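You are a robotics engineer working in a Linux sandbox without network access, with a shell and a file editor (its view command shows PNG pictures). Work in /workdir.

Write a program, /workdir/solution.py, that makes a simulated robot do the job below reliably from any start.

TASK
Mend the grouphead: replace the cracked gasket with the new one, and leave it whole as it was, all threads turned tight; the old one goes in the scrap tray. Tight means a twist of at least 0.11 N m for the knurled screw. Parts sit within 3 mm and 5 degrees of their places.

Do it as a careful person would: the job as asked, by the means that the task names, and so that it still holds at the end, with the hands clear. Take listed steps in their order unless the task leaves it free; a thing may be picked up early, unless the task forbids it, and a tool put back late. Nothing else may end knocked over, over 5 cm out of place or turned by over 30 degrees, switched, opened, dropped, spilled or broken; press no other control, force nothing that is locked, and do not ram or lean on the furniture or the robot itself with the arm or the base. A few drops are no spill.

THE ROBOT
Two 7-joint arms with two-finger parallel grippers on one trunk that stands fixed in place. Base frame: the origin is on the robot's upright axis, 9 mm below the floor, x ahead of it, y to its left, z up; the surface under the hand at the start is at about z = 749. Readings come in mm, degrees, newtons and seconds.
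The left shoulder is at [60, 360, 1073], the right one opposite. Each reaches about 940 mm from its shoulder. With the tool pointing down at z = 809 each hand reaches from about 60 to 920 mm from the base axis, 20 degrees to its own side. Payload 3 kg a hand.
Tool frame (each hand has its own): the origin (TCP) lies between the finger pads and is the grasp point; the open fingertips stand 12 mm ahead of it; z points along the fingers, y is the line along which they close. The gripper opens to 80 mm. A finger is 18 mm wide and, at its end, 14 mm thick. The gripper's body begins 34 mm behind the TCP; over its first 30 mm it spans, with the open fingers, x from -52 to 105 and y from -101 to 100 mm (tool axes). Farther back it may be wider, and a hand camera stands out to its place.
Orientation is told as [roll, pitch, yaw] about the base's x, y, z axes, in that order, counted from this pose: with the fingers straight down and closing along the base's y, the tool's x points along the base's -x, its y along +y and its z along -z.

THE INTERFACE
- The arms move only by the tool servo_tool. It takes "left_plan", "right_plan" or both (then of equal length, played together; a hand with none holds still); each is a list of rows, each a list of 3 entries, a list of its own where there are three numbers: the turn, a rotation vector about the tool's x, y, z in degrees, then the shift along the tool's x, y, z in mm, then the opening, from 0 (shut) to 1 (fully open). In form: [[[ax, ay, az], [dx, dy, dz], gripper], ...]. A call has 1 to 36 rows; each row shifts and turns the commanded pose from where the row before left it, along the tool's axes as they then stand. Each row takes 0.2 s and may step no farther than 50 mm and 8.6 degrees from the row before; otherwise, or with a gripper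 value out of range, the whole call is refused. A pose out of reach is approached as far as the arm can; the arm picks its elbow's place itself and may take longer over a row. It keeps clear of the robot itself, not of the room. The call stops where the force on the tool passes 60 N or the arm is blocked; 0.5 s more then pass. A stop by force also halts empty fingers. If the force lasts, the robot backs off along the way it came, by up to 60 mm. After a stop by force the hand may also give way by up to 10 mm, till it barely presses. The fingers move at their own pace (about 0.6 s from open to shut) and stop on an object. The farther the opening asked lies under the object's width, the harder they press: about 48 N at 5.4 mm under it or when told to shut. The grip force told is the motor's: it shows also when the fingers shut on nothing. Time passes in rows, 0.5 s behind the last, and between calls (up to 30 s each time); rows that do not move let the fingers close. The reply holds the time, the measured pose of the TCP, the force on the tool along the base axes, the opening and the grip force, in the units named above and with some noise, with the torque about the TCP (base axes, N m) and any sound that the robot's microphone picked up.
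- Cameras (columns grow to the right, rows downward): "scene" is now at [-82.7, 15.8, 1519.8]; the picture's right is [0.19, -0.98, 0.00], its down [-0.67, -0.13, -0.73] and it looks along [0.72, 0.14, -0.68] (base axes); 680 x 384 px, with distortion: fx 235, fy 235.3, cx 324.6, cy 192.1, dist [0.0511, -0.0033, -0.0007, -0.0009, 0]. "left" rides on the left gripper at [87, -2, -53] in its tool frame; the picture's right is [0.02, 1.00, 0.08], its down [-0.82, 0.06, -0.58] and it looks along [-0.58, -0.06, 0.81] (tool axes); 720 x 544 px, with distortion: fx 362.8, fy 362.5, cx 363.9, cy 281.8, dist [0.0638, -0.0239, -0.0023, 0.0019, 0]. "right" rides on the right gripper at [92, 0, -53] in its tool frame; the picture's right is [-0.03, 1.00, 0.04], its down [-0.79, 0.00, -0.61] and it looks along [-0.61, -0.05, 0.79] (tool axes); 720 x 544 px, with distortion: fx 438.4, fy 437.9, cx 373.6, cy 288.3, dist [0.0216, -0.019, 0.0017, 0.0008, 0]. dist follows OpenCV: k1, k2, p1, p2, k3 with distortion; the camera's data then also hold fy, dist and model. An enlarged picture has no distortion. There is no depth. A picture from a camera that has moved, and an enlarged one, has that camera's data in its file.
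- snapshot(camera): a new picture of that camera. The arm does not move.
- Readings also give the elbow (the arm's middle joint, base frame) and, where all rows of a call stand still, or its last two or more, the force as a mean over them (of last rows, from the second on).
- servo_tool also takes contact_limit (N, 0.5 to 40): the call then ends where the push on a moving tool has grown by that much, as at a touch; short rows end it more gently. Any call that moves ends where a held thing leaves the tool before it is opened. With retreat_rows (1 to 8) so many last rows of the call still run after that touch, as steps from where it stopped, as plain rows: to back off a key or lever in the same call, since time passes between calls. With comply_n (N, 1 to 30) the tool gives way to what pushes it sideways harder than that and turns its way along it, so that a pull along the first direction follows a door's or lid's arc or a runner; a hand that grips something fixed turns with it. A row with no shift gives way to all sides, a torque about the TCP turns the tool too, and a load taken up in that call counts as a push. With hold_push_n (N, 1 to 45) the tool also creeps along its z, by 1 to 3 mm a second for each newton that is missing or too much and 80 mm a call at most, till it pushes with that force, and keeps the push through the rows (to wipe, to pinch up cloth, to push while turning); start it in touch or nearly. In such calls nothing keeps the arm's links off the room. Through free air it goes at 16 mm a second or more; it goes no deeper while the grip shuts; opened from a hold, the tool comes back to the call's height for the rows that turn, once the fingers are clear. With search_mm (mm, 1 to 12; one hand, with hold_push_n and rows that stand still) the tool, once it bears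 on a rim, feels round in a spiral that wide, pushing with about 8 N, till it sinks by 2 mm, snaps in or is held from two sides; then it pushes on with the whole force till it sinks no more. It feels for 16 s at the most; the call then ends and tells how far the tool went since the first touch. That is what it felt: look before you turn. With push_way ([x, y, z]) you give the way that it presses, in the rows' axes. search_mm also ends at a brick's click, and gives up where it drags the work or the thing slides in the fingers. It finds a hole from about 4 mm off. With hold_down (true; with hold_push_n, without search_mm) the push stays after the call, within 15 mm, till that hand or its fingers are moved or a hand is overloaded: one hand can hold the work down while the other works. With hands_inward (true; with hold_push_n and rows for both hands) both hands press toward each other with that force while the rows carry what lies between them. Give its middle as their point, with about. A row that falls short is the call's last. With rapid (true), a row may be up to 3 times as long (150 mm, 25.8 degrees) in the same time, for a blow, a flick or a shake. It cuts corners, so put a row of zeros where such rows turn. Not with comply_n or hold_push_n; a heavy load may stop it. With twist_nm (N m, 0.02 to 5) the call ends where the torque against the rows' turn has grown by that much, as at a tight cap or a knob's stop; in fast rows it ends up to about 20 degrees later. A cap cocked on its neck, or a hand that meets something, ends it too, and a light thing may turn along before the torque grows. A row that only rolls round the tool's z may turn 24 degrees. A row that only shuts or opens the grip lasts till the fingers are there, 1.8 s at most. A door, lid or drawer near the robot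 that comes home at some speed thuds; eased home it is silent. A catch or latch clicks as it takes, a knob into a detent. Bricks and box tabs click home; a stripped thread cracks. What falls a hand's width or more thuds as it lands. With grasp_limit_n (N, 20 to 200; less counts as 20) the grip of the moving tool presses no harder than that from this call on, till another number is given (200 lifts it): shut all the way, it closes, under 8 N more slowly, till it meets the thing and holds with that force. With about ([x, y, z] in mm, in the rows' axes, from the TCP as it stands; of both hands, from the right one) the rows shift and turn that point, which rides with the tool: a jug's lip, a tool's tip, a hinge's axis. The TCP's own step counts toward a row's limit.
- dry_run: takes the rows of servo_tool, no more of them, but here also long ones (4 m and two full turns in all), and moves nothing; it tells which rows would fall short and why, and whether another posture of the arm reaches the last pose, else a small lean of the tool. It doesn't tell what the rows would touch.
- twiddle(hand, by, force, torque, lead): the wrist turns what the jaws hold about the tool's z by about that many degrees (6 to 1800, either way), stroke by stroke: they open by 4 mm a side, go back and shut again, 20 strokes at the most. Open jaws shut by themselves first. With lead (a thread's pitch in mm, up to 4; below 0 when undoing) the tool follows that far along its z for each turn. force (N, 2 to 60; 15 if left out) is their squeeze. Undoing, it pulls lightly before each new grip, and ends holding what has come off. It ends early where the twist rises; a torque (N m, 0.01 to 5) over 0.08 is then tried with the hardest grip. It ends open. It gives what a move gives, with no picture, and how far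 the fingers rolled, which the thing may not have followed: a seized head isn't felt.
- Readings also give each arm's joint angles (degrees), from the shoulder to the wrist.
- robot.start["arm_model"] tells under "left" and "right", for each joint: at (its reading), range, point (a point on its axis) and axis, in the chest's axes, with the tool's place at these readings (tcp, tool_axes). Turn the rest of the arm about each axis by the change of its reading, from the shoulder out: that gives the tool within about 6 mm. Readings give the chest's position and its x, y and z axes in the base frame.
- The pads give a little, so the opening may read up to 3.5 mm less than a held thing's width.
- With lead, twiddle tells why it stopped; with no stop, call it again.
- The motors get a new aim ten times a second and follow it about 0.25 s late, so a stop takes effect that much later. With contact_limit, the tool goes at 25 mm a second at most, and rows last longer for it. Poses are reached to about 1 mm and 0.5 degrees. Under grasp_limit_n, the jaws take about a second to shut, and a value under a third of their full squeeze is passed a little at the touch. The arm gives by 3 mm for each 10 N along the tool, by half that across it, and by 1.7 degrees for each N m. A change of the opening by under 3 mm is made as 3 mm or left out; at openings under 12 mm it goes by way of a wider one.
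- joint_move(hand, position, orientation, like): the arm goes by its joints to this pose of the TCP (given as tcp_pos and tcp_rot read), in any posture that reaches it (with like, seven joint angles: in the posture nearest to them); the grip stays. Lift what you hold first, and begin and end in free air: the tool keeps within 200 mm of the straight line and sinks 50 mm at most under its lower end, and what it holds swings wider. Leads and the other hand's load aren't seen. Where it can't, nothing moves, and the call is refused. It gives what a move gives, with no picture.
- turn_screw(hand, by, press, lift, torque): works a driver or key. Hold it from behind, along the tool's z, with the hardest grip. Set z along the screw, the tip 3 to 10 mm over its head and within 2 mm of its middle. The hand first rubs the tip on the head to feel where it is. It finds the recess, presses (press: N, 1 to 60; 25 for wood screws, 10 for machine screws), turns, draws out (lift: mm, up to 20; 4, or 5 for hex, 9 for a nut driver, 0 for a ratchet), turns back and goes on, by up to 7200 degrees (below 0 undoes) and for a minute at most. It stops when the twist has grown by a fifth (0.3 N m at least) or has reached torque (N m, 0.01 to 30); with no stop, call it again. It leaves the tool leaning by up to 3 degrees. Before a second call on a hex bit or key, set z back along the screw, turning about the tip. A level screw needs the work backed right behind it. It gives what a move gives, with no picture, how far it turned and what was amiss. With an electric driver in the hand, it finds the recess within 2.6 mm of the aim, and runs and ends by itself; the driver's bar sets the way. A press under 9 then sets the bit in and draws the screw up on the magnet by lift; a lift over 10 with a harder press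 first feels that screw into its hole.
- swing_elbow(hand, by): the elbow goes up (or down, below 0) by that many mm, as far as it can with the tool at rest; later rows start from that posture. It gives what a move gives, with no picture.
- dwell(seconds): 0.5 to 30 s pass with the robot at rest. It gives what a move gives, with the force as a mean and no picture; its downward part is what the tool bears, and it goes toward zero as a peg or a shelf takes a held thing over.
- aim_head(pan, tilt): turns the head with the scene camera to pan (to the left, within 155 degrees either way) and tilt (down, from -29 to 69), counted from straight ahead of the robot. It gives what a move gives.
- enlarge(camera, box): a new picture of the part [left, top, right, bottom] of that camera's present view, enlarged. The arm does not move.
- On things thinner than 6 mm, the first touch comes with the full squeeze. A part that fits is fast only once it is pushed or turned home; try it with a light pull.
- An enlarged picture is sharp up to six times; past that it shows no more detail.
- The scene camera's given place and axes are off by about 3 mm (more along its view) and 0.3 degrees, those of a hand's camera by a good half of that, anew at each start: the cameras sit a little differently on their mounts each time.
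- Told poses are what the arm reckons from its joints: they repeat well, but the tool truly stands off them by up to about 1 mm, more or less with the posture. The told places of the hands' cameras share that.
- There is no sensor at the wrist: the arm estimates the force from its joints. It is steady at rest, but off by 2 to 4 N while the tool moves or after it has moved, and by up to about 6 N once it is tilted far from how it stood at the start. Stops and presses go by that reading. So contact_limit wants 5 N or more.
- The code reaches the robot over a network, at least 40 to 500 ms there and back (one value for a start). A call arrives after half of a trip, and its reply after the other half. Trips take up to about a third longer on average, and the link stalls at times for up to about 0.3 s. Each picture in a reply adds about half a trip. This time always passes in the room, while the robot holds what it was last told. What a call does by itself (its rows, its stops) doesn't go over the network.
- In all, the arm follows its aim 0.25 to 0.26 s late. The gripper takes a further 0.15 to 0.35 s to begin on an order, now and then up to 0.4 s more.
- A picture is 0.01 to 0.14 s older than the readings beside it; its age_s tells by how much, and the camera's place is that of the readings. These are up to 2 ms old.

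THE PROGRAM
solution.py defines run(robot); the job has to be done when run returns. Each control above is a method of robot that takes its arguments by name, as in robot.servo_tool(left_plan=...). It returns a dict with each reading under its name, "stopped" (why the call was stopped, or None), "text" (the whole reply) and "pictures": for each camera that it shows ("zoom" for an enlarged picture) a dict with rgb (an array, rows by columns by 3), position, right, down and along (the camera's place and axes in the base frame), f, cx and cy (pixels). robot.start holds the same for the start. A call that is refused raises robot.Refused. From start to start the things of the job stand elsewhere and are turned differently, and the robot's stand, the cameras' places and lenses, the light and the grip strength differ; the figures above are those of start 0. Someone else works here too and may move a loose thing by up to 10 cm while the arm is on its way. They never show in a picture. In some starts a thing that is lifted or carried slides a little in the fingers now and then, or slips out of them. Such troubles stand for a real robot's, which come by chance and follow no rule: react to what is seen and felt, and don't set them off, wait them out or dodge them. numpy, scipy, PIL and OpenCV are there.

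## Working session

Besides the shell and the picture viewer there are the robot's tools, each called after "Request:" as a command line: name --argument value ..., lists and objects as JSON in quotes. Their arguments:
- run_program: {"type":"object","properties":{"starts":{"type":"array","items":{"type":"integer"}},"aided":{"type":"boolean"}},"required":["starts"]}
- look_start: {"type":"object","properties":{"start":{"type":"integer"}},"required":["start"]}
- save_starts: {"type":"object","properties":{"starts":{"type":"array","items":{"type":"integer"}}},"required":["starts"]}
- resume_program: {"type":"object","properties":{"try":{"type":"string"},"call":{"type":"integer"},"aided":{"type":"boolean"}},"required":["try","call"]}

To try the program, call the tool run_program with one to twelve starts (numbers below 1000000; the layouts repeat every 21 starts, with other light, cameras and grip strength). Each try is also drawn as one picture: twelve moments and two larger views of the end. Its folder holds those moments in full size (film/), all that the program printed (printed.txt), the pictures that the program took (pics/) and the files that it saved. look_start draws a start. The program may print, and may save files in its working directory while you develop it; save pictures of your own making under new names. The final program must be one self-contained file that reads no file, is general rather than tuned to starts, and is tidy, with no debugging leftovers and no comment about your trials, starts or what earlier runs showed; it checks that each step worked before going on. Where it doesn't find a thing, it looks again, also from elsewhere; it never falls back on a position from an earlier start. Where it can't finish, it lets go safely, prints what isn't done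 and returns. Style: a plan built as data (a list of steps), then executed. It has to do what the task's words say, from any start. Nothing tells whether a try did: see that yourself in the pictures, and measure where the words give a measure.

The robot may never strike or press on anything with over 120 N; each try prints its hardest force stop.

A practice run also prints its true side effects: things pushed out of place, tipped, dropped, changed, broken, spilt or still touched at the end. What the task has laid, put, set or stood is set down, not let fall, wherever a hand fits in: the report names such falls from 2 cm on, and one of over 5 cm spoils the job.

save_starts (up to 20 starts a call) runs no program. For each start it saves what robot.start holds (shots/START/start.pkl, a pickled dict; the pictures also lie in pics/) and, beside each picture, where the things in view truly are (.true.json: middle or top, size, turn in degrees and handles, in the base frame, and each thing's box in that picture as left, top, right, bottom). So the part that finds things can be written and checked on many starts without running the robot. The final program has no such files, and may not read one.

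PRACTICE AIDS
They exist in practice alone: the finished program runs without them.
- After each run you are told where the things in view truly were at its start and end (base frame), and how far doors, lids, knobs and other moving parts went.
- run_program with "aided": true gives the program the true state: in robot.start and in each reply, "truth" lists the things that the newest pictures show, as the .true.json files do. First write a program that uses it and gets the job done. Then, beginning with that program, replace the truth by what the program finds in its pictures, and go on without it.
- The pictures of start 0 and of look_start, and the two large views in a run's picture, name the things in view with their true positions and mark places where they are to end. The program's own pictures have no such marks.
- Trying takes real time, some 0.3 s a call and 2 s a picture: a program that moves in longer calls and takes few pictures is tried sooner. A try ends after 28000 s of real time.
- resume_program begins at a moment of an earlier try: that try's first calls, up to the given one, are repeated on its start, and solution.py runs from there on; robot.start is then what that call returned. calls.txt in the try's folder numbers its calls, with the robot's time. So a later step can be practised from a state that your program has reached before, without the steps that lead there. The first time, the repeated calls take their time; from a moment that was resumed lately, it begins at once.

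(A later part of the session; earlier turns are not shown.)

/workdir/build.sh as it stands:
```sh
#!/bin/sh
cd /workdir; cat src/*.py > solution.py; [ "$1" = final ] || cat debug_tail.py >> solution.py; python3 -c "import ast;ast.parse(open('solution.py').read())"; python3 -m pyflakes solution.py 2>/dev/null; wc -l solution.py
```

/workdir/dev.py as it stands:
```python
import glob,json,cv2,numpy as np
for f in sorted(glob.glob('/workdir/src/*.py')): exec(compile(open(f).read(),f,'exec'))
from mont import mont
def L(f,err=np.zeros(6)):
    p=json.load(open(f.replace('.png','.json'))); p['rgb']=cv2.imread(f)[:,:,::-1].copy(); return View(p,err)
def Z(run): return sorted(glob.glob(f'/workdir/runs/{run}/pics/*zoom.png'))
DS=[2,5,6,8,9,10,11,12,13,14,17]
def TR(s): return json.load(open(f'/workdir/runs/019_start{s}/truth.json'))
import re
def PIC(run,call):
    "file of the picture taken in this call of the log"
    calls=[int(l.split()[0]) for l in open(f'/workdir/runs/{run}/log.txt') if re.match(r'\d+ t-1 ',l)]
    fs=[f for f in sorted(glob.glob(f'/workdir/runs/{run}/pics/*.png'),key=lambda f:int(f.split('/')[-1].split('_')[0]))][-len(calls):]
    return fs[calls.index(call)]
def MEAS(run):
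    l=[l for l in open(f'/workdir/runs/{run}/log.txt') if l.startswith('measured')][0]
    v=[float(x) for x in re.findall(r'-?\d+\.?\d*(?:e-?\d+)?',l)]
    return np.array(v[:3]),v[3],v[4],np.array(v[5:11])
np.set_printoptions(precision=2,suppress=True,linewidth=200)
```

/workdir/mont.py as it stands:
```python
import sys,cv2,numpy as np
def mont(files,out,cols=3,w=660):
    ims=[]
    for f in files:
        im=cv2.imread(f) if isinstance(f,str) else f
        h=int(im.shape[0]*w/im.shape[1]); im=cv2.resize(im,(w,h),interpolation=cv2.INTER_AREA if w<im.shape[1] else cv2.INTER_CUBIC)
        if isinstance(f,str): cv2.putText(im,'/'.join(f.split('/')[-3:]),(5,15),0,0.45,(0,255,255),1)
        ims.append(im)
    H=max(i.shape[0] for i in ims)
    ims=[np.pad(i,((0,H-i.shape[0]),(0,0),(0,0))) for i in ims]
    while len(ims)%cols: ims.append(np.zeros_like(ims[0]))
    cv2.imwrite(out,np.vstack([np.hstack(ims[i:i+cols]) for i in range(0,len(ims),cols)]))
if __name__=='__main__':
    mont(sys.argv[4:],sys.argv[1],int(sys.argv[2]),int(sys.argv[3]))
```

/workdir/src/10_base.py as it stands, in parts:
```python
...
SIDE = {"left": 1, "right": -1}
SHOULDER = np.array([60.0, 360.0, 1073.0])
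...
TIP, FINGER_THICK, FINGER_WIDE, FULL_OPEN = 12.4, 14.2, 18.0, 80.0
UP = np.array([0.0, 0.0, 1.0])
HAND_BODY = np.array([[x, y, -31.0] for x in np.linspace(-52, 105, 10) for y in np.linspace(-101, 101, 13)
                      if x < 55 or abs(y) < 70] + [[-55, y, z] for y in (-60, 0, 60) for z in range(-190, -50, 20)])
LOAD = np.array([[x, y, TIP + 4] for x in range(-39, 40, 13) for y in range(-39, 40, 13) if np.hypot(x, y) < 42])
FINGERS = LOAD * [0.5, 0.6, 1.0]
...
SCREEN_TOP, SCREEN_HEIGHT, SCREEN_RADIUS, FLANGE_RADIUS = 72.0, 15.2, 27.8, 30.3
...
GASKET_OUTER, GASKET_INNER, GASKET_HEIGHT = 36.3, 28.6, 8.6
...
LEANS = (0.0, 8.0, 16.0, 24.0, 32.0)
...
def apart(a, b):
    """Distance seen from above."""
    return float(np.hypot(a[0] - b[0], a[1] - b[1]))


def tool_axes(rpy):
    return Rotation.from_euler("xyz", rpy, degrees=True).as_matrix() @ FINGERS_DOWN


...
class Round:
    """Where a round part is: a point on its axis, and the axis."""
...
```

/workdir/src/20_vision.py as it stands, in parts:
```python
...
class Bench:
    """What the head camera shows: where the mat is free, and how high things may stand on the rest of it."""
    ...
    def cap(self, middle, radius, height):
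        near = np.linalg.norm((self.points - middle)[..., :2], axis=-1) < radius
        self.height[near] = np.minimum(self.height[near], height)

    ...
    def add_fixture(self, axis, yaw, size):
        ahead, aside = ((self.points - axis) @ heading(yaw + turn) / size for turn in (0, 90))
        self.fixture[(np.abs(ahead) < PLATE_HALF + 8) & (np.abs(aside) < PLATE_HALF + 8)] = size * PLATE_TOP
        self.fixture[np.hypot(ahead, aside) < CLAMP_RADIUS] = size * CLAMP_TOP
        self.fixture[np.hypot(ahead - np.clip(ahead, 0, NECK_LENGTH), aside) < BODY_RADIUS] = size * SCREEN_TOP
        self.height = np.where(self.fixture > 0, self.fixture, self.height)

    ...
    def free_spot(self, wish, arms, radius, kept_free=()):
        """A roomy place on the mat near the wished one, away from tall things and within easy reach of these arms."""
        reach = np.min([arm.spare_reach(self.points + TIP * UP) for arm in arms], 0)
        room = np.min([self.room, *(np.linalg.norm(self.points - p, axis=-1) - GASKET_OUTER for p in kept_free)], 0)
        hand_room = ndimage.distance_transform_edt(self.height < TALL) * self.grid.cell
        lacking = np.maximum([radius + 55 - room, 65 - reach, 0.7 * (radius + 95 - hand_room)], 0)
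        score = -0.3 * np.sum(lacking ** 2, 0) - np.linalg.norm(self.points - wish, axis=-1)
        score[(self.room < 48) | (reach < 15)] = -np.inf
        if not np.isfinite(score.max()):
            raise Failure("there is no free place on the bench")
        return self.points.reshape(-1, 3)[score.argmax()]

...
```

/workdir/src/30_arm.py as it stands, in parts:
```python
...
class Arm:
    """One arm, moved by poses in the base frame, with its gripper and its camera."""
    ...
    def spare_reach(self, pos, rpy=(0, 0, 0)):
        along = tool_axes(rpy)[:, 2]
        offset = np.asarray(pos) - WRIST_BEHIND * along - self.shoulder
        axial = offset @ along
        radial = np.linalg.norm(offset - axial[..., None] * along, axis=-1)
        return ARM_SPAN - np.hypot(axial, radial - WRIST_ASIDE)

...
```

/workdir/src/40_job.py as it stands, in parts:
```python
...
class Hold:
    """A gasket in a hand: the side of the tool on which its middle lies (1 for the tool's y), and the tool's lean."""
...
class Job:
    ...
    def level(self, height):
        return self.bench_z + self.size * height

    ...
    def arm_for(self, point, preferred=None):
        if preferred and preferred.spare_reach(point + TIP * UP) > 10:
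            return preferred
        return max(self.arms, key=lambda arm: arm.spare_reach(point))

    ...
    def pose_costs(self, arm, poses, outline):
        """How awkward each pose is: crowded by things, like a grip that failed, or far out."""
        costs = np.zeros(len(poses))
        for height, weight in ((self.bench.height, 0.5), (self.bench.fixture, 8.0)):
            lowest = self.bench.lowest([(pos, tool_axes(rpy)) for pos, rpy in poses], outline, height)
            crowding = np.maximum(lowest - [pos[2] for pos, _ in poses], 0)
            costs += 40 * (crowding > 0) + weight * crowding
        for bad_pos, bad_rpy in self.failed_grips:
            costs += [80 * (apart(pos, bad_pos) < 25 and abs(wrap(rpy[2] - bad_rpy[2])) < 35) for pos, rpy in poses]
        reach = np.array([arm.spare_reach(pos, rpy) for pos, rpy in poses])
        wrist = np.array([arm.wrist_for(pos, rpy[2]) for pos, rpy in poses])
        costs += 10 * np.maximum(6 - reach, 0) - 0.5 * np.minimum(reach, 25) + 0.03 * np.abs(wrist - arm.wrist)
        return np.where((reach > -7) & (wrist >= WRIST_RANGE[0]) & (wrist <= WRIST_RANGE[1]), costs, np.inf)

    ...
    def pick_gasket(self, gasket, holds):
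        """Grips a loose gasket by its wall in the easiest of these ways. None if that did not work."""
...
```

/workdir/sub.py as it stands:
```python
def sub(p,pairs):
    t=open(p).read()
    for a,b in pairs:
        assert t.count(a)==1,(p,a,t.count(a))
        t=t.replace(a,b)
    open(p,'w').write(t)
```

View /workdir/m.png

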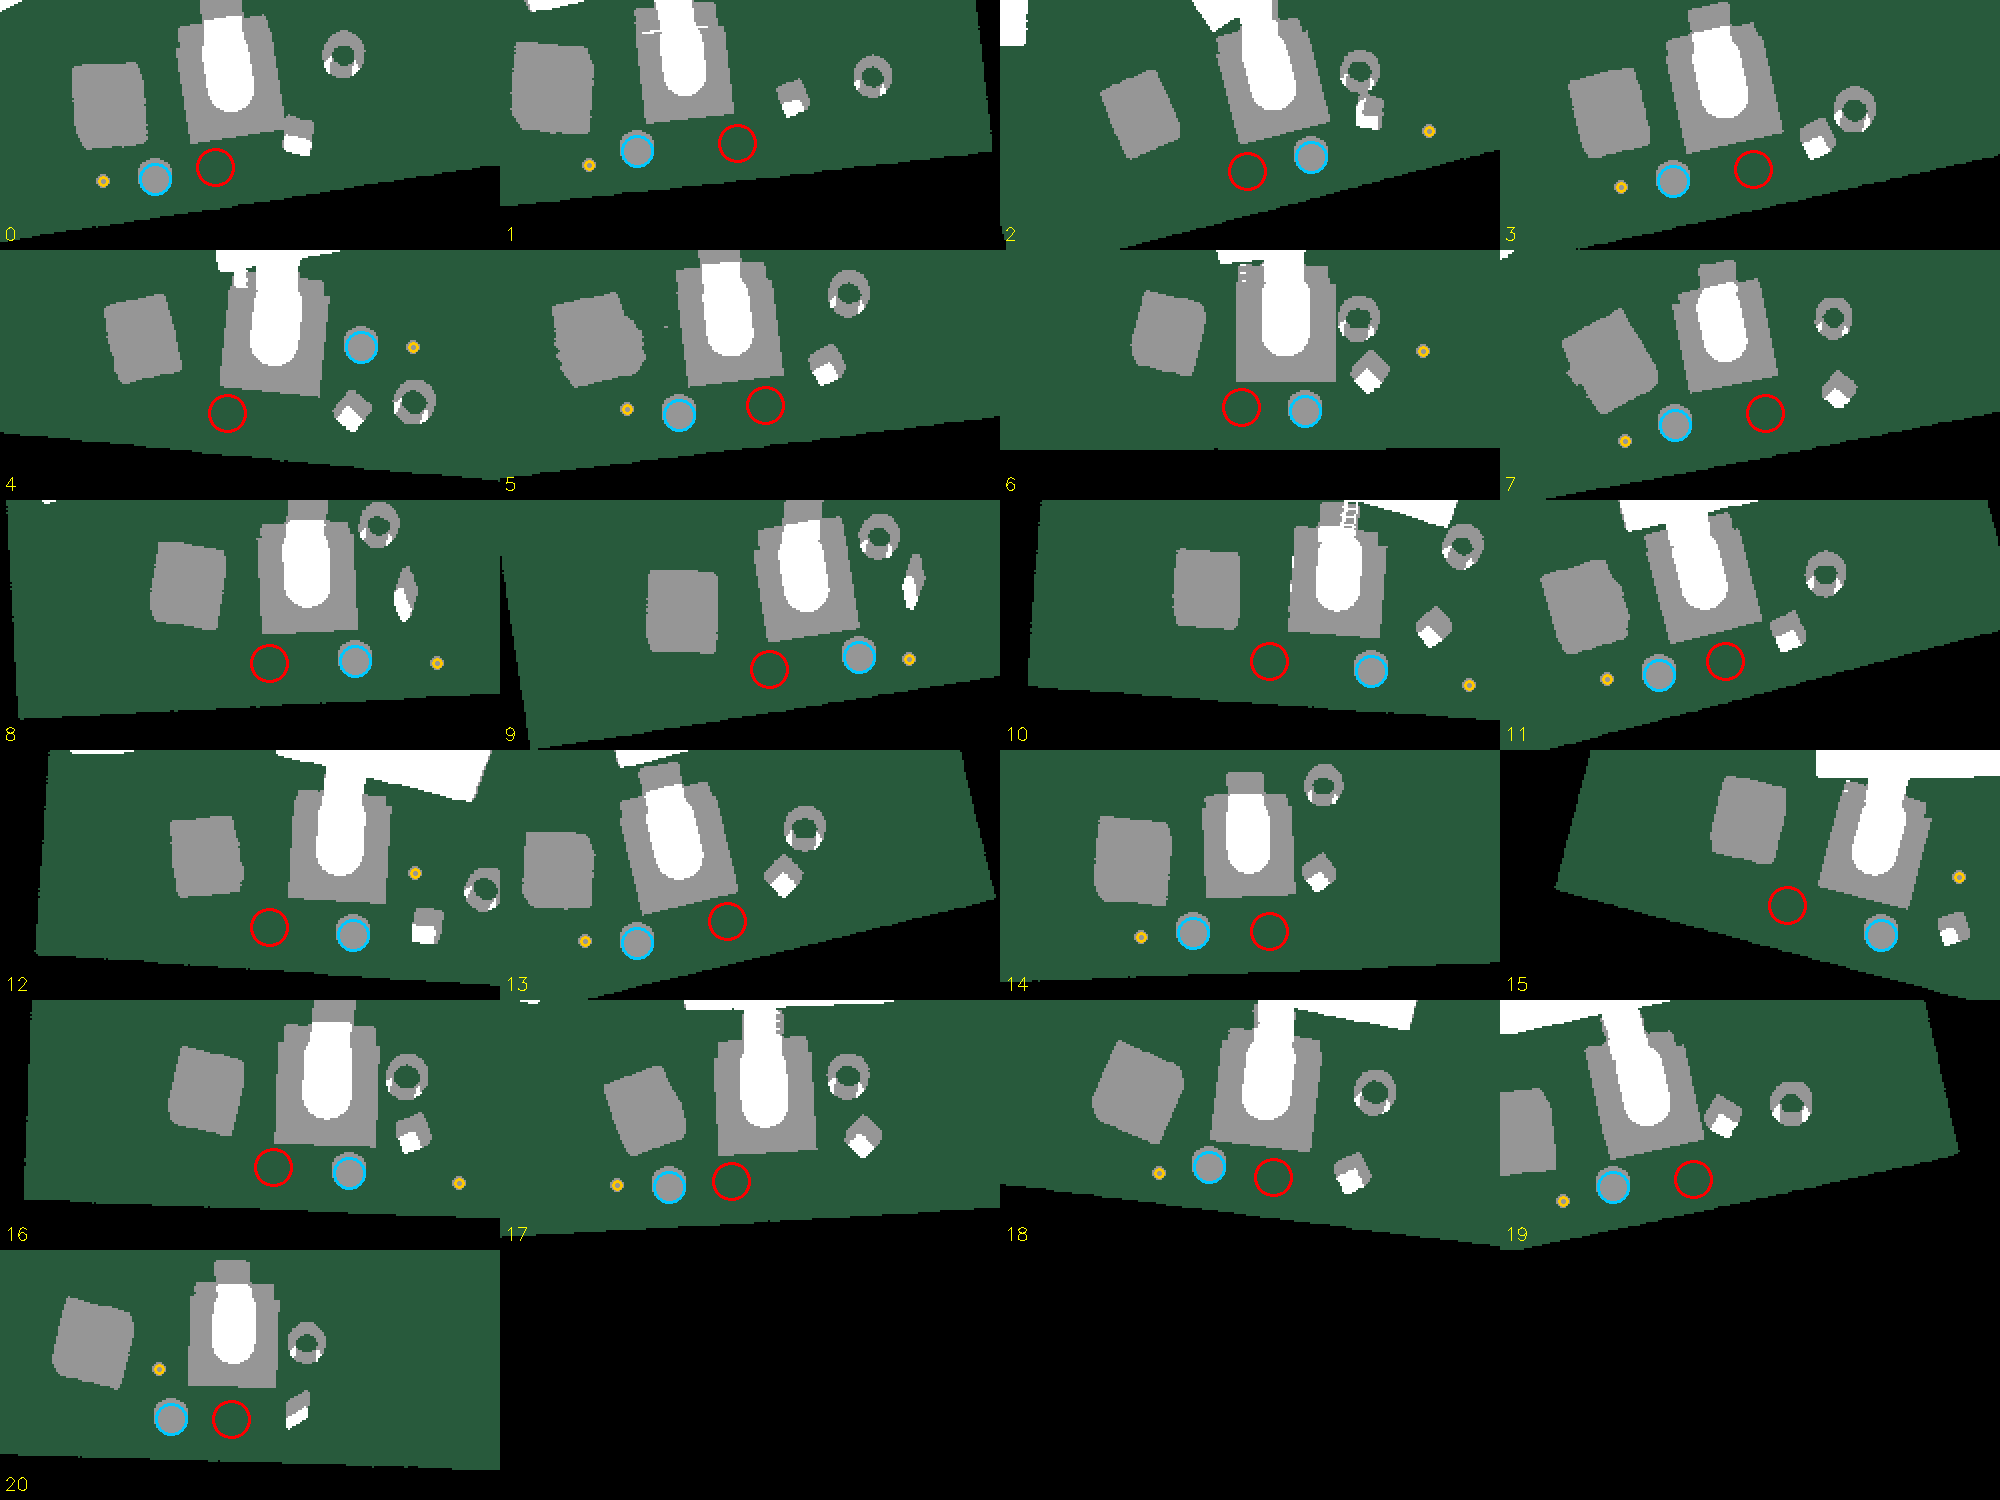

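```bash
cd /workdir && python3 - <<'E'
from sub import sub
sub('src/20_vision.py', [
('''        room = np.min([self.room, *(np.linalg.norm(self.points - p, axis=-1) - GASKET_OUTER for p in kept_free)], 0)
''',''),
('''        lacking = np.maximum([radius + 55 - room, 65 - reach, 0.7 * (radius + 95 - hand_room)], 0)
        score = -0.3 * np.sum(lacking ** 2, 0) - np.linalg.norm(self.points - wish, axis=-1)
''','''        lacking = [82 - self.room, 65 - reach, 0.7 * (2 * radius + 62 - hand_room)]
        lacking += [radius + 72 - np.linalg.norm(self.points - spot, axis=-1) for spot in kept_free]
        score = -0.3 * np.sum(np.maximum(lacking, 0) ** 2, 0) - np.linalg.norm(self.points - wish, axis=-1)
''')])
E
python3 t_spots.py
```

```text
0 076_start93009 l screw [588. 304.] 76 252 screen [604. 216.] 75 179 relay [616.  96.] 75 120 carry 298 225
1 076_start93010 l screw [632. 332.] 68 198 screen [656. 240.] 80 127 relay [664.  68.] 68 120 carry 241 169
2 076_start93011 r screw [ 700. -304.] 79 88 screen [640. -84.] 78 114 relay [612.  28.] 80 129 carry 306 160
3 065_start61008 l screw [580. 276.] 78 217 screen [600. 184.] 80 146 relay [612.  36.] 75 117 carry 265 193
4 065_start61009 r screw [ 744. -208.] 78 100 screen [620. -28.] 83 108 relay [628.  88.] 80 128 carry 199 155
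5 065_start61010 l screw [628. 264.] 80 201 screen [624. 172.] 78 146 relay [640.   8.] 72 119 carry 247 191
6 065_start61011 r screw [ 680. -312.] 80 88 screen [636. -76.] 80 113 relay [636.  48.] 80 128 carry 300 162
7 065_start61012 l screw [576. 264.] 78 226 screen [612. 176.] 81 144 relay [620.  16.] 78 130 carry 268 188
8 063_start70022 r screw [ 636. -256.] 77 80 screen [ 632. -160.] 80 132 relay [624.   0.] 80 137 carry 235 178
9 061_start408 r screw [ 656. -264.] 81 86 screen [ 640. -168.] 80 123 relay [612.   0.] 80 139 carry 225 167
10 076_start92011 r screw [ 600. -384.] 80 85 screen [ 612. -208.] 80 119 relay [628.   0.] 80 154 carry 305 182
11 061_start410 l screw [592. 304.] 80 215 screen [612. 212.] 80 146 relay [620. 104.] 71 121 carry 260 191
12 061_start411 r screw [ 720. -312.] 80 91 screen [ 588. -168.] 84 120 relay [596.   0.] 80 164 carry 173 167
13 076_start93001 l screw [564. 352.] 80 203 screen [568. 260.] 78 148 relay [604.  88.] 75 122 carry 251 196
14 076_start93002 l screw [580. 284.] 75 257 screen [592. 152.] 82 154 relay [588.   0.] 76 127 carry 299 197
15 076_start93003 r screw [ 712. -364.] 80 112 screen [ 588. -224.] 81 120 relay [644.  -8.] 80 186 carry 158 165
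16 076_start93004 r screw [ 608. -372.] 82 88 screen [ 612. -160.] 80 114 relay [616.  -4.] 79 140 carry 302 162
17 076_start93005 l screw [576. 236.] 76 240 screen [604. 148.] 78 155 relay [592. -60.] 76 125 carry 287 202
18 076_start93006 l screw [632. 320.] 69 293 screen [620. 124.] 80 139 relay [596.  -4.] 75 124 carry 341 187
19 076_start93007 l screw [556. 392.] 74 200 screen [584. 300.] 82 131 relay [596. 152.] 64 107 carry 246 178
20 076_start93008 l screw [692. 220.] 72 127 screen [612. 184.] 73 154 relay [608.  76.] 72 112 carry 169 196
```

View /workdir/m.png

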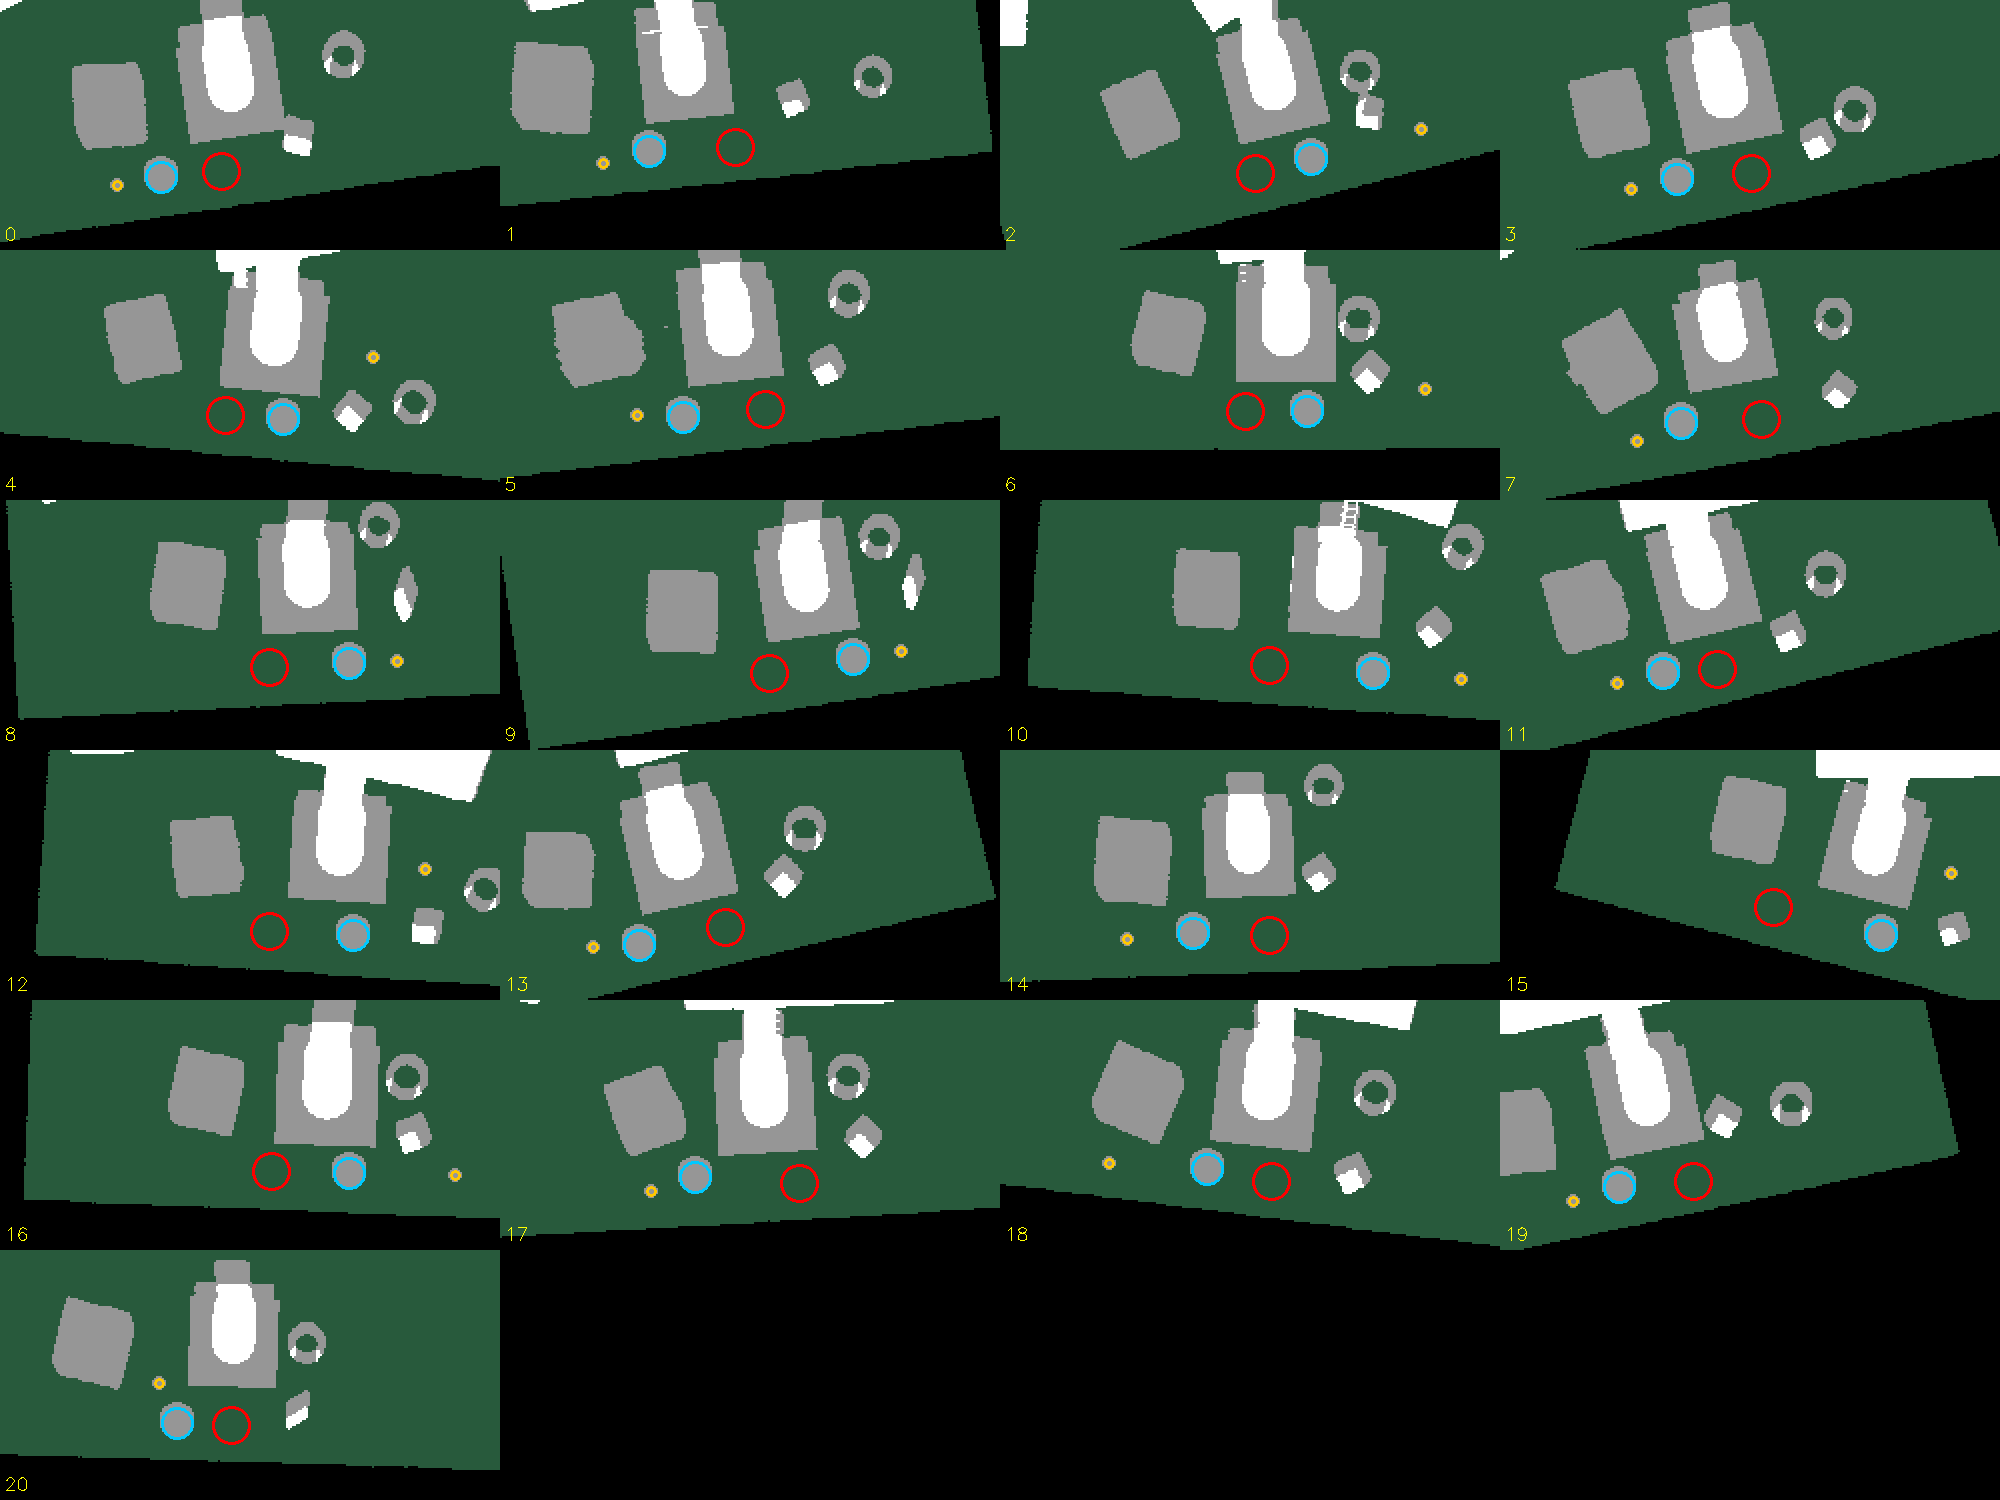

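```bash
cd /workdir && python3 - <<'E'
exec(open('dev.py').read())
n=0
for f in sorted(glob.glob('runs/0[4-7]*_start*/log.txt')):
    t=open(f).read()
    if 'measured' not in t or int(f[5:8])<43: continue
    n+=1; run=f.split('/')[1]; axis=MEAS(run)[0]; L_=t.split('\n')
    for i,l in enumerate(L_):
        if 'left the tool' in l:
            p=np.array([float(x) for x in re.search(r' [lr] \[([^\]]*)\]',l).group(1).split(',')])
            nxt=[x for x in L_[i:] if re.match(r'= (find_screw|see_screen|find_gasket) R',x)]
            key='screw' if 'screw' in l else 'screen' if 'screen' in l else 'gasket'
            nxt=[x for x in nxt if key in x][:1]
            q=np.array([float(x) for x in re.findall(r'-?\d+\.?\d*',nxt[0])[:4]]) if nxt else np.zeros(4)
            print(run,key,l.split()[2].split('>')[-2:], 'r',int(apart(p,axis)),'h',int(p[2]-axis[2]),'landed',int(apart(q,p)),'off, r',int(apart(q,axis)),'tilt',int(q[3]),'OK' if 'Done: clear' in t else 'FAIL')
print(n)
E
```

```text
043_start131 screen ['place_screen', 'carry'] r 47 h 92 landed 762 off, r 795 tilt 0 FAIL
044_start141 gasket ['insert_gasket', 'carry'] r 363 h 35 landed 27 off, r 337 tilt 2 OK
052_start200 screen ['place_screen', 'carry'] r 0 h 92 landed 110 off, r 109 tilt 180 OK
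052_start203 screw ['set_screw_aside', 'carry'] r 156 h 45 landed 27 off, r 128 tilt 0 OK
052_start203 screw ['carry', 'go'] r 128 h 63 landed 0 off, r 128 tilt 0 OK
052_start205 screw ['carry', 'go'] r 304 h 67 landed 1 off, r 305 tilt 0 OK
052_start207 screen ['carry', 'go'] r 147 h 47 landed 5 off, r 144 tilt 0 OK
052_start208 screw ['insert_screw', 'carry'] r 103 h 93 landed 48 off, r 150 tilt 90 OK
052_start211 screw ['carry', 'go'] r 183 h 65 landed 17 off, r 196 tilt 90 FAIL
052_start211 screw ['set_screw_aside', 'carry'] r 160 h 44 landed 46 off, r 141 tilt 180 FAIL
053_start211 screen ['carry', 'go'] r 1 h 87 landed 0 off, r 1 tilt 0 OK
053_start214 screw ['set_screw_aside', 'carry'] r 180 h 49 landed 10 off, r 175 tilt 90 OK
053_start214 gasket ['insert_gasket', 'carry'] r 34 h 96 landed 771 off, r 774 tilt 0 OK
053_start214 screw ['set_screw_aside', 'carry'] r 205 h 64 landed 62 off, r 241 tilt 52 OK
053_start214 screw ['set_screw_aside', 'carry'] r 268 h 40 landed 28 off, r 272 tilt 90 OK
053_start214 screw ['set_screw_aside', 'carry'] r 231 h 61 landed 30 off, r 258 tilt 90 OK
053_start214 screw ['set_screw_aside', 'carry'] r 251 h 39 landed 1 off, r 252 tilt 51 OK
053_start221 screw ['set_screw_aside', 'carry'] r 166 h 49 landed 31 off, r 135 tilt 0 OK
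058_start223 screen ['carry', 'go'] r 164 h 51 landed 0 off, r 164 tilt 0 OK
058_start223 screen ['carry', 'go'] r 165 h 51 landed 2 off, r 163 tilt 0 OK
058_start223 screw ['insert_screw', 'carry'] r 110 h 92 landed 29 off, r 139 tilt 0 OK
058_start225 screen ['carry', 'go'] r 177 h 48 landed 2 off, r 175 tilt 0 OK
058_start226 screw ['set_screw_aside', 'carry'] r 301 h 49 landed 2 off, r 298 tilt 0 OK
059_start295 screw ['set_screw_aside', 'carry'] r 181 h 58 landed 35 off, r 206 tilt 52 OK
059_start295 screw ['set_screw_aside', 'carry'] r 229 h 39 landed 8 off, r 224 tilt 0 OK
059_start296 screw ['set_screw_aside', 'go'] r 168 h 42 landed 0 off, r 168 tilt 0 OK
059_start304 screw ['set_screw_aside', 'carry'] r 113 h 43 landed 37 off, r 117 tilt 180 FAIL
060_start313 screw ['set_screw_aside', 'carry'] r 173 h 44 landed 28 off, r 145 tilt 0 OK
061_start401 screw ['set_screw_aside', 'carry'] r 141 h 59 landed 16 off, r 146 tilt 98 OK
061_start401 gasket ['rise', 'go'] r 208 h 69 landed 31 off, r 177 tilt 1 OK
061_start401 screw ['set_screw_aside', 'carry'] r 150 h 62 landed 32 off, r 121 tilt 180 OK
061_start401 screw ['set_screw_aside', 'carry'] r 149 h 64 landed 33 off, r 171 tilt 88 OK
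061_start407 screen ['place_screen', 'carry'] r 0 h 93 landed 113 off, r 113 tilt 0 OK
061_start407 screen ['carry', 'go'] r 114 h 92 landed 3 off, r 112 tilt 0 OK
063_start70022 screw ['set_screw_aside', 'carry'] r 121 h 44 landed 12 off, r 108 tilt 0 OK
063_start900023 screw ['insert_screw', 'carry'] r 71 h 109 landed 23 off, r 95 tilt 0 OK
065_start61006 gasket ['insert_gasket', 'carry'] r 83 h 82 landed 45 off, r 127 tilt 3 OK
065_start61011 screw ['carry', 'go'] r 303 h 57 landed 21 off, r 321 tilt 90 OK
076_start93001 screw ['set_screw_aside', 'carry'] r 171 h 49 landed 29 off, r 142 tilt 0 OK
076_start93010 screw ['carry', 'go'] r 165 h 58 landed 0 off, r 165 tilt 0 OK
132
```

```bash
cd /workdir && python3 - <<'E'
from sub import sub
sub('src/40_job.py', [
('''        for height, weight in ((self.bench.height, 0.5), (self.bench.fixture, 8.0)):
            lowest = self.bench.lowest([(pos, tool_axes(rpy)) for pos, rpy in poses], outline, height)
''','''        for points, height, weight in ((outline, self.bench.height, 0.5), (HAND_CORE, self.bench.height, 4.0),
                                       (outline, self.bench.fixture, 8.0)):
            lowest = self.bench.lowest([(pos, tool_axes(rpy)) for pos, rpy in poses], points, height)
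''')])
sub('src/10_base.py', [('LOAD = np.array([[x, y, TIP + 4]','HAND_CORE = HAND_BODY[np.abs(HAND_BODY[:, 0]) < 20]\nLOAD = np.array([[x, y, TIP + 4]')])
E
cat > t_core.py <<'E'
exec(open('dev.py').read())
class Stop(Exception): pass
def arm(n):
    a=Arm.__new__(Arm); a.name=n; a.side=SIDE[n]; a.shoulder=SHOULDER*[1,a.side,1]; a.wrist=0.; return a
core=HAND_CORE; n=0
for f in sorted(glob.glob('runs/06[0135]_start*/log.txt')+glob.glob('runs/076*/log.txt')):
    run=f.split('/')[1]; lines=open(f).read().split('\n'); axis,size,yaw,_=MEAS(run)
    for i,l in enumerate(lines):
        if not l.startswith('= pick_gasket'): continue
        call=int([x for x in lines[:i] if 'survey>enlarged' in x][-1].split()[0])
        g=np.array([float(x) for x in re.findall(r'-?\d+\.?\d*',[x for x in lines[:i] if x.startswith('= find_gasket R')][-1])[:3]])
        s=np.array([float(x) for x in re.findall(r'-?\d+\.?\d*',[x for x in lines[:i] if x.startswith('= see_screen R')][-1])[:3]])
        j=Job.__new__(Job); j.arms=[arm('left'),arm('right')]; j.axis=axis; j.size=size; j.yaw=yaw; j.bench_z=axis[2]; j.failed_grips=[]
        j.worker=j.arm_for(axis); a=j.arms[' r [' in lines[i-1]]
        b=j.bench=Bench(L(PIC(run,call)),axis[2]); b.cap(s,1.5*size*SCREEN_RADIUS,s[2]-axis[2]); b.add_fixture(axis,yaw,size); b.cap(g,46*size,0.)
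        g[2]=j.level(4.3)
        direct='fit_gasket' in lines[i-1] and a is j.worker and a.spare_reach(g+TIP*UP)>10
        holds=[Hold(a,-a.side)] if direct else [Hold(a,sd,le) for sd in (1,-1) for le in LEANS]
        def tr(arm,pos,rpy,o): raise Stop(pos,rpy)
        j.travel=tr; res=[]
        for HAND_CORE in (core-[0,0,500],core):
            try: j.pick_gasket(Round(g,UP),holds)
            except Stop as e: res.append(np.r_[e.args[0][:2],e.args[1][1:]].round())
        n+=1
        if (res[0]!=res[1]).any(): print(run,int(run[9:])%21,*res)
print(n)
E
python3 t_core.py
```

```text
060_start309 15 [ 592. -543.    0.  340.] [ 583. -537.    0.  320.]
060_start314 20 [607.  64.   0. 340.] [616.  59.   0. 320.]
061_start409 10 [ 831. -411.    0.  300.] [ 828. -390.    0.   80.]
076_start92011 10 [ 831. -412.    0.  300.] [ 829. -385.    0.   70.]
076_start92011 10 [647. -27.   0.  30.] [621. -30.   0. 340.]
076_start93007 19 [617.  38.   0.  40.] [617. -13.   0. 140.]
076_start93010 1 [663.  57.   0.  30.] [698.  54.   0. 320.]
133
```

```bash
cd /workdir && grep -n "HAND_CORE\|TALL" src/*.py && grep -n "def free_spot" -A12 src/20_vision.py && ./build.sh; python3 -c "print(94080%21)"
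```

```text
src/10_base.py:26:HAND_CORE = HAND_BODY[np.abs(HAND_BODY[:, 0]) < 20]
src/10_base.py:34:TALL = 40.0
src/20_vision.py:388:        hand_room = ndimage.distance_transform_edt(self.height < TALL) * self.grid.cell
src/40_job.py:199:        for points, height, weight in ((outline, self.bench.height, 0.5), (HAND_CORE, self.bench.height, 4.0),
385:    def free_spot(self, wish, arms, radius, kept_free=()):
386-        """A roomy place on the mat near the wished one, away from tall things and within easy reach of these arms."""
387-        reach = np.min([arm.spare_reach(self.points + TIP * UP) for arm in arms], 0)
388-        hand_room = ndimage.distance_transform_edt(self.height < TALL) * self.grid.cell
389-        lacking = [82 - self.room, 65 - reach, 0.7 * (2 * radius + 62 - hand_room)]
390-        lacking += [radius + 72 - np.linalg.norm(self.points - spot, axis=-1) for spot in kept_free]
391-        score = -0.3 * np.sum(np.maximum(lacking, 0) ** 2, 0) - np.linalg.norm(self.points - wish, axis=-1)
392-        score[(self.room < 48) | (reach < 15)] = -np.inf
393-        if not np.isfinite(score.max()):
394-            raise Failure("there is no free place on the bench")
395-        return self.points.reshape(-1, 3)[score.argmax()]
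396-
397-    def lowest(self, poses, outline, height):
1602 solution.py
0
```

Request:
run_program --starts '[94080,94088,94089,94100,94081,94082,94084,94086,94091,94097,94098,94099]'

```text
start 94080: the program ran to its end; ended at 1005 s after 356 calls; force stops 0; side effects: none; picture: runs/077_start94080/film.png
truly, at the start (base frame, mm): new gasket middle [834.0, -148.0, 753.0], turned 120.0 degrees; group screen middle [780.0, 74.0, 815.0], turned -81.0 degrees; knurled screw middle [780.0, 74.0, 823.0], turned -81.0 degrees; cracked gasket middle [780.0, 74.0, 802.0], turned -81.0 degrees; scrap tray top [725.0, 310.0, 753.0], turned -86.0 degrees; screw holder middle [655.0, -56.0, 774.0], turned -105.0 degrees; scrap tray middle [725.0, 310.0, 763.0], turned -86.0 degrees; returned grouphead middle [807.0, 79.0, 789.0], turned -81.0 degrees
truly, at the end (base frame, mm): new gasket middle [781.0, 75.0, 802.0], turned 158.0 degrees; group screen middle [781.0, 74.0, 815.0], turned -83.0 degrees; knurled screw middle [780.0, 74.0, 823.0], turned 94.0 degrees; cracked gasket middle [728.0, 308.0, 757.0], turned -40.0 degrees; scrap tray top [726.0, 310.0, 753.0], turned -86.0 degrees
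Done: clear the hands.

start 94088: the program ran to its end; ended at 1309 s after 500 calls; force stops 0; side effects: none; picture: runs/077_start94088/film.png
truly, at the start (base frame, mm): new gasket middle [903.0, -219.0, 752.0], turned -131.0 degrees; group screen middle [790.0, -77.0, 813.0], turned -87.0 degrees; knurled screw middle [790.0, -77.0, 821.0], turned -87.0 degrees; cracked gasket middle [790.0, -77.0, 800.0], turned -87.0 degrees; scrap tray top [773.0, 160.0, 751.0], turned -98.0 degrees; screw holder middle [741.0, -265.0, 773.0], turned 111.0 degrees; scrap tray middle [773.0, 160.0, 760.0], turned -98.0 degrees; returned grouphead middle [816.0, -76.0, 787.0], turned -87.0 degrees
truly, at the end (base frame, mm): new gasket middle [789.0, -77.0, 800.0], turned -145.0 degrees; group screen middle [789.0, -77.0, 813.0], turned -88.0 degrees; knurled screw middle [789.0, -77.0, 821.0], turned 41.0 degrees; cracked gasket middle [771.0, 157.0, 755.0], turned -93.0 degrees; scrap tray top [774.0, 160.0, 751.0], turned -98.0 degrees
Done: clear the hands.

start 94089: the program ran to its end; ended at 907 s after 360 calls; force stops 0; side effects: none; picture: runs/077_start94089/film.png
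truly, at the start (base frame, mm): new gasket middle [865.0, -214.0, 750.0], turned -60.0 degrees; group screen middle [779.0, -74.0, 809.0], turned -81.0 degrees; knurled screw middle [779.0, -74.0, 816.0], turned -81.0 degrees; cracked gasket middle [779.0, -74.0, 797.0], turned -81.0 degrees; scrap tray top [711.0, 170.0, 749.0], turned -92.0 degrees; screw holder middle [753.0, -272.0, 770.0], turned 102.0 degrees; scrap tray middle [711.0, 170.0, 759.0], turned -92.0 degrees; returned grouphead middle [804.0, -71.0, 784.0], turned -81.0 degrees
truly, at the end (base frame, mm): new gasket middle [779.0, -75.0, 797.0], turned -67.0 degrees; group screen middle [779.0, -74.0, 809.0], turned -82.0 degrees; knurled screw middle [779.0, -74.0, 816.0], turned -171.0 degrees; cracked gasket middle [709.0, 167.0, 753.0], turned -87.0 degrees; scrap tray top [711.0, 170.0, 749.0], turned -92.0 degrees
Done: clear the hands.

start 94100: the program ran to its end; ended at 831 s after 334 calls; force stops 0; side effects: none; picture: runs/077_start94100/film.png
truly, at the start (base frame, mm): new gasket middle [764.0, -75.0, 737.0], turned 76.0 degrees; group screen middle [773.0, 71.0, 793.0], turned -92.0 degrees; knurled screw middle [773.0, 71.0, 801.0], turned -92.0 degrees; cracked gasket middle [773.0, 71.0, 782.0], turned -92.0 degrees; scrap tray top [755.0, 345.0, 737.0], turned -104.0 degrees; screw holder middle [615.0, -55.0, 757.0], turned -60.0 degrees; scrap tray middle [755.0, 345.0, 746.0], turned -104.0 degrees; returned grouphead middle [798.0, 70.0, 770.0], turned -92.0 degrees
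truly, at the end (base frame, mm): new gasket middle [773.0, 72.0, 782.0], turned 43.0 degrees; group screen middle [774.0, 71.0, 793.0], turned -95.0 degrees; knurled screw middle [773.0, 71.0, 801.0], turned -113.0 degrees; cracked gasket middle [757.0, 343.0, 741.0], turned -59.0 degrees; scrap tray top [756.0, 345.0, 737.0], turned -104.0 degrees
Done: clear the hands.

start 94081: the program ran to its end; ended at 959 s after 339 calls; force stops 0; side effects: none; picture: runs/077_start94081/film.png
truly, at the start (base frame, mm): new gasket middle [782.0, -208.0, 741.0], turned 16.0 degrees; group screen middle [810.0, 169.0, 797.0], turned -83.0 degrees; knurled screw middle [810.0, 169.0, 804.0], turned -83.0 degrees; cracked gasket middle [810.0, 169.0, 786.0], turned -83.0 degrees; scrap tray top [744.0, 414.0, 741.0], turned -94.0 degrees; scrap tray middle [744.0, 414.0, 751.0], turned -94.0 degrees
truly, at the end (base frame, mm): new gasket middle [810.0, 170.0, 786.0], turned 23.0 degrees; group screen middle [810.0, 169.0, 797.0], turned -85.0 degrees; knurled screw middle [809.0, 169.0, 804.0], turned -120.0 degrees; cracked gasket middle [748.0, 412.0, 745.0], turned -49.0 degrees; scrap tray top [744.0, 414.0, 741.0], turned -94.0 degrees
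Done: clear the hands.

start 94082: the program ran to its end; ended at 910 s after 352 calls; force stops 0; side effects: none; picture: runs/077_start94082/film.png
truly, at the start (base frame, mm): 
truly, at the end (base frame, mm): new gasket middle [782.0, -7.0, 785.0], turned -46.0 degrees; group screen middle [782.0, -8.0, 797.0], turned -73.0 degrees; knurled screw middle [783.0, -8.0, 805.0], turned 100.0 degrees; cracked gasket middle [712.0, 245.0, 742.0], turned -60.0 degrees; scrap tray top [712.0, 248.0, 737.0], turned -67.0 degrees
Done: clear the hands.

start 94084: the program ran to its end; ended at 978 s after 366 calls; force stops 0; side effects: none; picture: runs/077_start94084/film.png
truly, at the start (base frame, mm): new gasket middle [647.0, -290.0, 753.0], turned -68.0 degrees; group screen middle [775.0, -10.0, 816.0], turned -96.0 degrees; knurled screw middle [775.0, -10.0, 825.0], turned -96.0 degrees; cracked gasket middle [775.0, -10.0, 804.0], turned -96.0 degrees; scrap tray top [763.0, 245.0, 752.0], turned -77.0 degrees; scrap tray middle [763.0, 245.0, 762.0], turned -77.0 degrees; screw holder middle [625.0, -165.0, 757.0], turned -40.0 degrees; returned grouphead middle [802.0, -13.0, 790.0], turned -96.0 degrees
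truly, at the end (base frame, mm): new gasket middle [774.0, -11.0, 804.0], turned -83.0 degrees; group screen middle [775.0, -10.0, 816.0], turned -97.0 degrees; knurled screw middle [774.0, -10.0, 825.0], turned -8.0 degrees; cracked gasket middle [762.0, 242.0, 757.0], turned -132.0 degrees; scrap tray top [763.0, 245.0, 752.0], turned -77.0 degrees
Done: clear the hands.

start 94086: the program ran to its end; ended at 831 s after 330 calls; force stops 0; side effects: none; picture: runs/077_start94086/film.png
truly, at the start (base frame, mm): new gasket middle [812.0, -184.0, 748.0], turned -123.0 degrees; group screen middle [793.0, -34.0, 812.0], turned -90.0 degrees; knurled screw middle [793.0, -34.0, 820.0], turned -90.0 degrees; cracked gasket middle [793.0, -34.0, 799.0], turned -90.0 degrees; scrap tray top [775.0, 193.0, 748.0], turned -104.0 degrees; screw holder middle [700.0, -205.0, 752.0], turned -137.0 degrees; scrap tray middle [775.0, 193.0, 757.0], turned -104.0 degrees; returned grouphead middle [820.0, -34.0, 785.0], turned -90.0 degrees
truly, at the end (base frame, mm): new gasket middle [793.0, -34.0, 799.0], turned -163.0 degrees; group screen middle [793.0, -33.0, 812.0], turned -91.0 degrees; knurled screw middle [793.0, -33.0, 820.0], turned 129.0 degrees; cracked gasket middle [774.0, 195.0, 752.0], turned -21.0 degrees; scrap tray top [775.0, 193.0, 748.0], turned -104.0 degrees
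Done: clear the hands.

start 94091: the program ran to its end; ended at 824 s after 332 calls; force stops 0; side effects: none; picture: runs/077_start94091/film.png
truly, at the start (base frame, mm): new gasket middle [802.0, -117.0, 747.0], turned 68.0 degrees; group screen middle [784.0, 128.0, 807.0], turned -75.0 degrees; knurled screw middle [784.0, 128.0, 816.0], turned -75.0 degrees; cracked gasket middle [784.0, 128.0, 795.0], turned -75.0 degrees; scrap tray top [725.0, 356.0, 747.0], turned -74.0 degrees; scrap tray middle [725.0, 356.0, 757.0], turned -74.0 degrees; returned grouphead middle [810.0, 135.0, 782.0], turned -75.0 degrees; screw holder middle [682.0, -42.0, 750.0], turned -64.0 degrees
truly, at the end (base frame, mm): new gasket middle [784.0, 129.0, 795.0], turned 83.0 degrees; group screen middle [784.0, 128.0, 807.0], turned -76.0 degrees; knurled screw middle [784.0, 128.0, 816.0], turned 38.0 degrees; cracked gasket middle [728.0, 353.0, 751.0], turned -28.0 degrees; scrap tray top [725.0, 356.0, 747.0], turned -74.0 degrees
Done: clear the hands.

start 94097: the program ran to its end; ended at 964 s after 345 calls; force stops 0; side effects: none; picture: runs/077_start94097/film.png
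truly, at the start (base frame, mm): new gasket middle [799.0, -156.0, 754.0], turned 179.0 degrees; group screen middle [750.0, 8.0, 816.0], turned -86.0 degrees; knurled screw middle [750.0, 8.0, 824.0], turned -86.0 degrees; cracked gasket middle [750.0, 8.0, 803.0], turned -86.0 degrees; scrap tray top [718.0, 245.0, 753.0], turned -70.0 degrees; screw holder middle [674.0, -185.0, 758.0], turned -135.0 degrees; scrap tray middle [718.0, 245.0, 763.0], turned -70.0 degrees; returned grouphead middle [777.0, 9.0, 790.0], turned -86.0 degrees
truly, at the end (base frame, mm): new gasket middle [750.0, 8.0, 803.0], turned -151.0 degrees; group screen middle [751.0, 8.0, 816.0], turned -88.0 degrees; knurled screw middle [750.0, 8.0, 824.0], turned 25.0 degrees; cracked gasket middle [717.0, 242.0, 758.0], turned -114.0 degrees; scrap tray top [718.0, 245.0, 753.0], turned -70.0 degrees
Done: clear the hands.

start 94098: the program ran to its end; ended at 976 s after 381 calls; force stops 0; side effects: none; picture: runs/077_start94098/film.png
truly, at the start (base frame, mm): new gasket middle [774.0, -209.0, 745.0], turned 3.0 degrees; group screen middle [766.0, 5.0, 810.0], turned -97.0 degrees; knurled screw middle [766.0, 5.0, 818.0], turned -97.0 degrees; cracked gasket middle [766.0, 5.0, 797.0], turned -97.0 degrees; scrap tray top [759.0, 258.0, 745.0], turned -113.0 degrees; screw holder middle [608.0, -163.0, 749.0], turned -154.0 degrees; scrap tray middle [759.0, 258.0, 755.0], turned -113.0 degrees; returned grouphead middle [794.0, 2.0, 783.0], turned -97.0 degrees
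truly, at the end (base frame, mm): new gasket middle [766.0, 5.0, 797.0], turned -26.0 degrees; group screen middle [767.0, 5.0, 810.0], turned -98.0 degrees; knurled screw middle [766.0, 5.0, 818.0], turned -77.0 degrees; cracked gasket middle [762.0, 255.0, 749.0], turned -69.0 degrees; scrap tray top [759.0, 258.0, 745.0], turned -113.0 degrees
Done: clear the hands.

start 94099: the program ran to its end; ended at 927 s after 358 calls; force stops 0; side effects: none; picture: runs/077_start94099/film.png
truly, at the start (base frame, mm): new gasket middle [747.0, -53.0, 735.0], turned -166.0 degrees; group screen middle [753.0, 244.0, 796.0], turned -77.0 degrees; knurled screw middle [753.0, 244.0, 804.0], turned -77.0 degrees; cracked gasket middle [753.0, 244.0, 784.0], turned -77.0 degrees; scrap tray top [674.0, 483.0, 734.0], turned -84.0 degrees; scrap tray middle [674.0, 483.0, 744.0], turned -84.0 degrees
truly, at the end (base frame, mm): new gasket middle [753.0, 244.0, 784.0], turned -117.0 degrees; group screen middle [753.0, 244.0, 796.0], turned -78.0 degrees; knurled screw middle [753.0, 244.0, 804.0], turned -48.0 degrees; cracked gasket middle [678.0, 481.0, 739.0], turned -39.0 degrees; scrap tray top [675.0, 483.0, 734.0], turned -84.0 degrees; scrap tray middle [675.0, 483.0, 744.0], turned -84.0 degrees
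Done: clear the hands.
```

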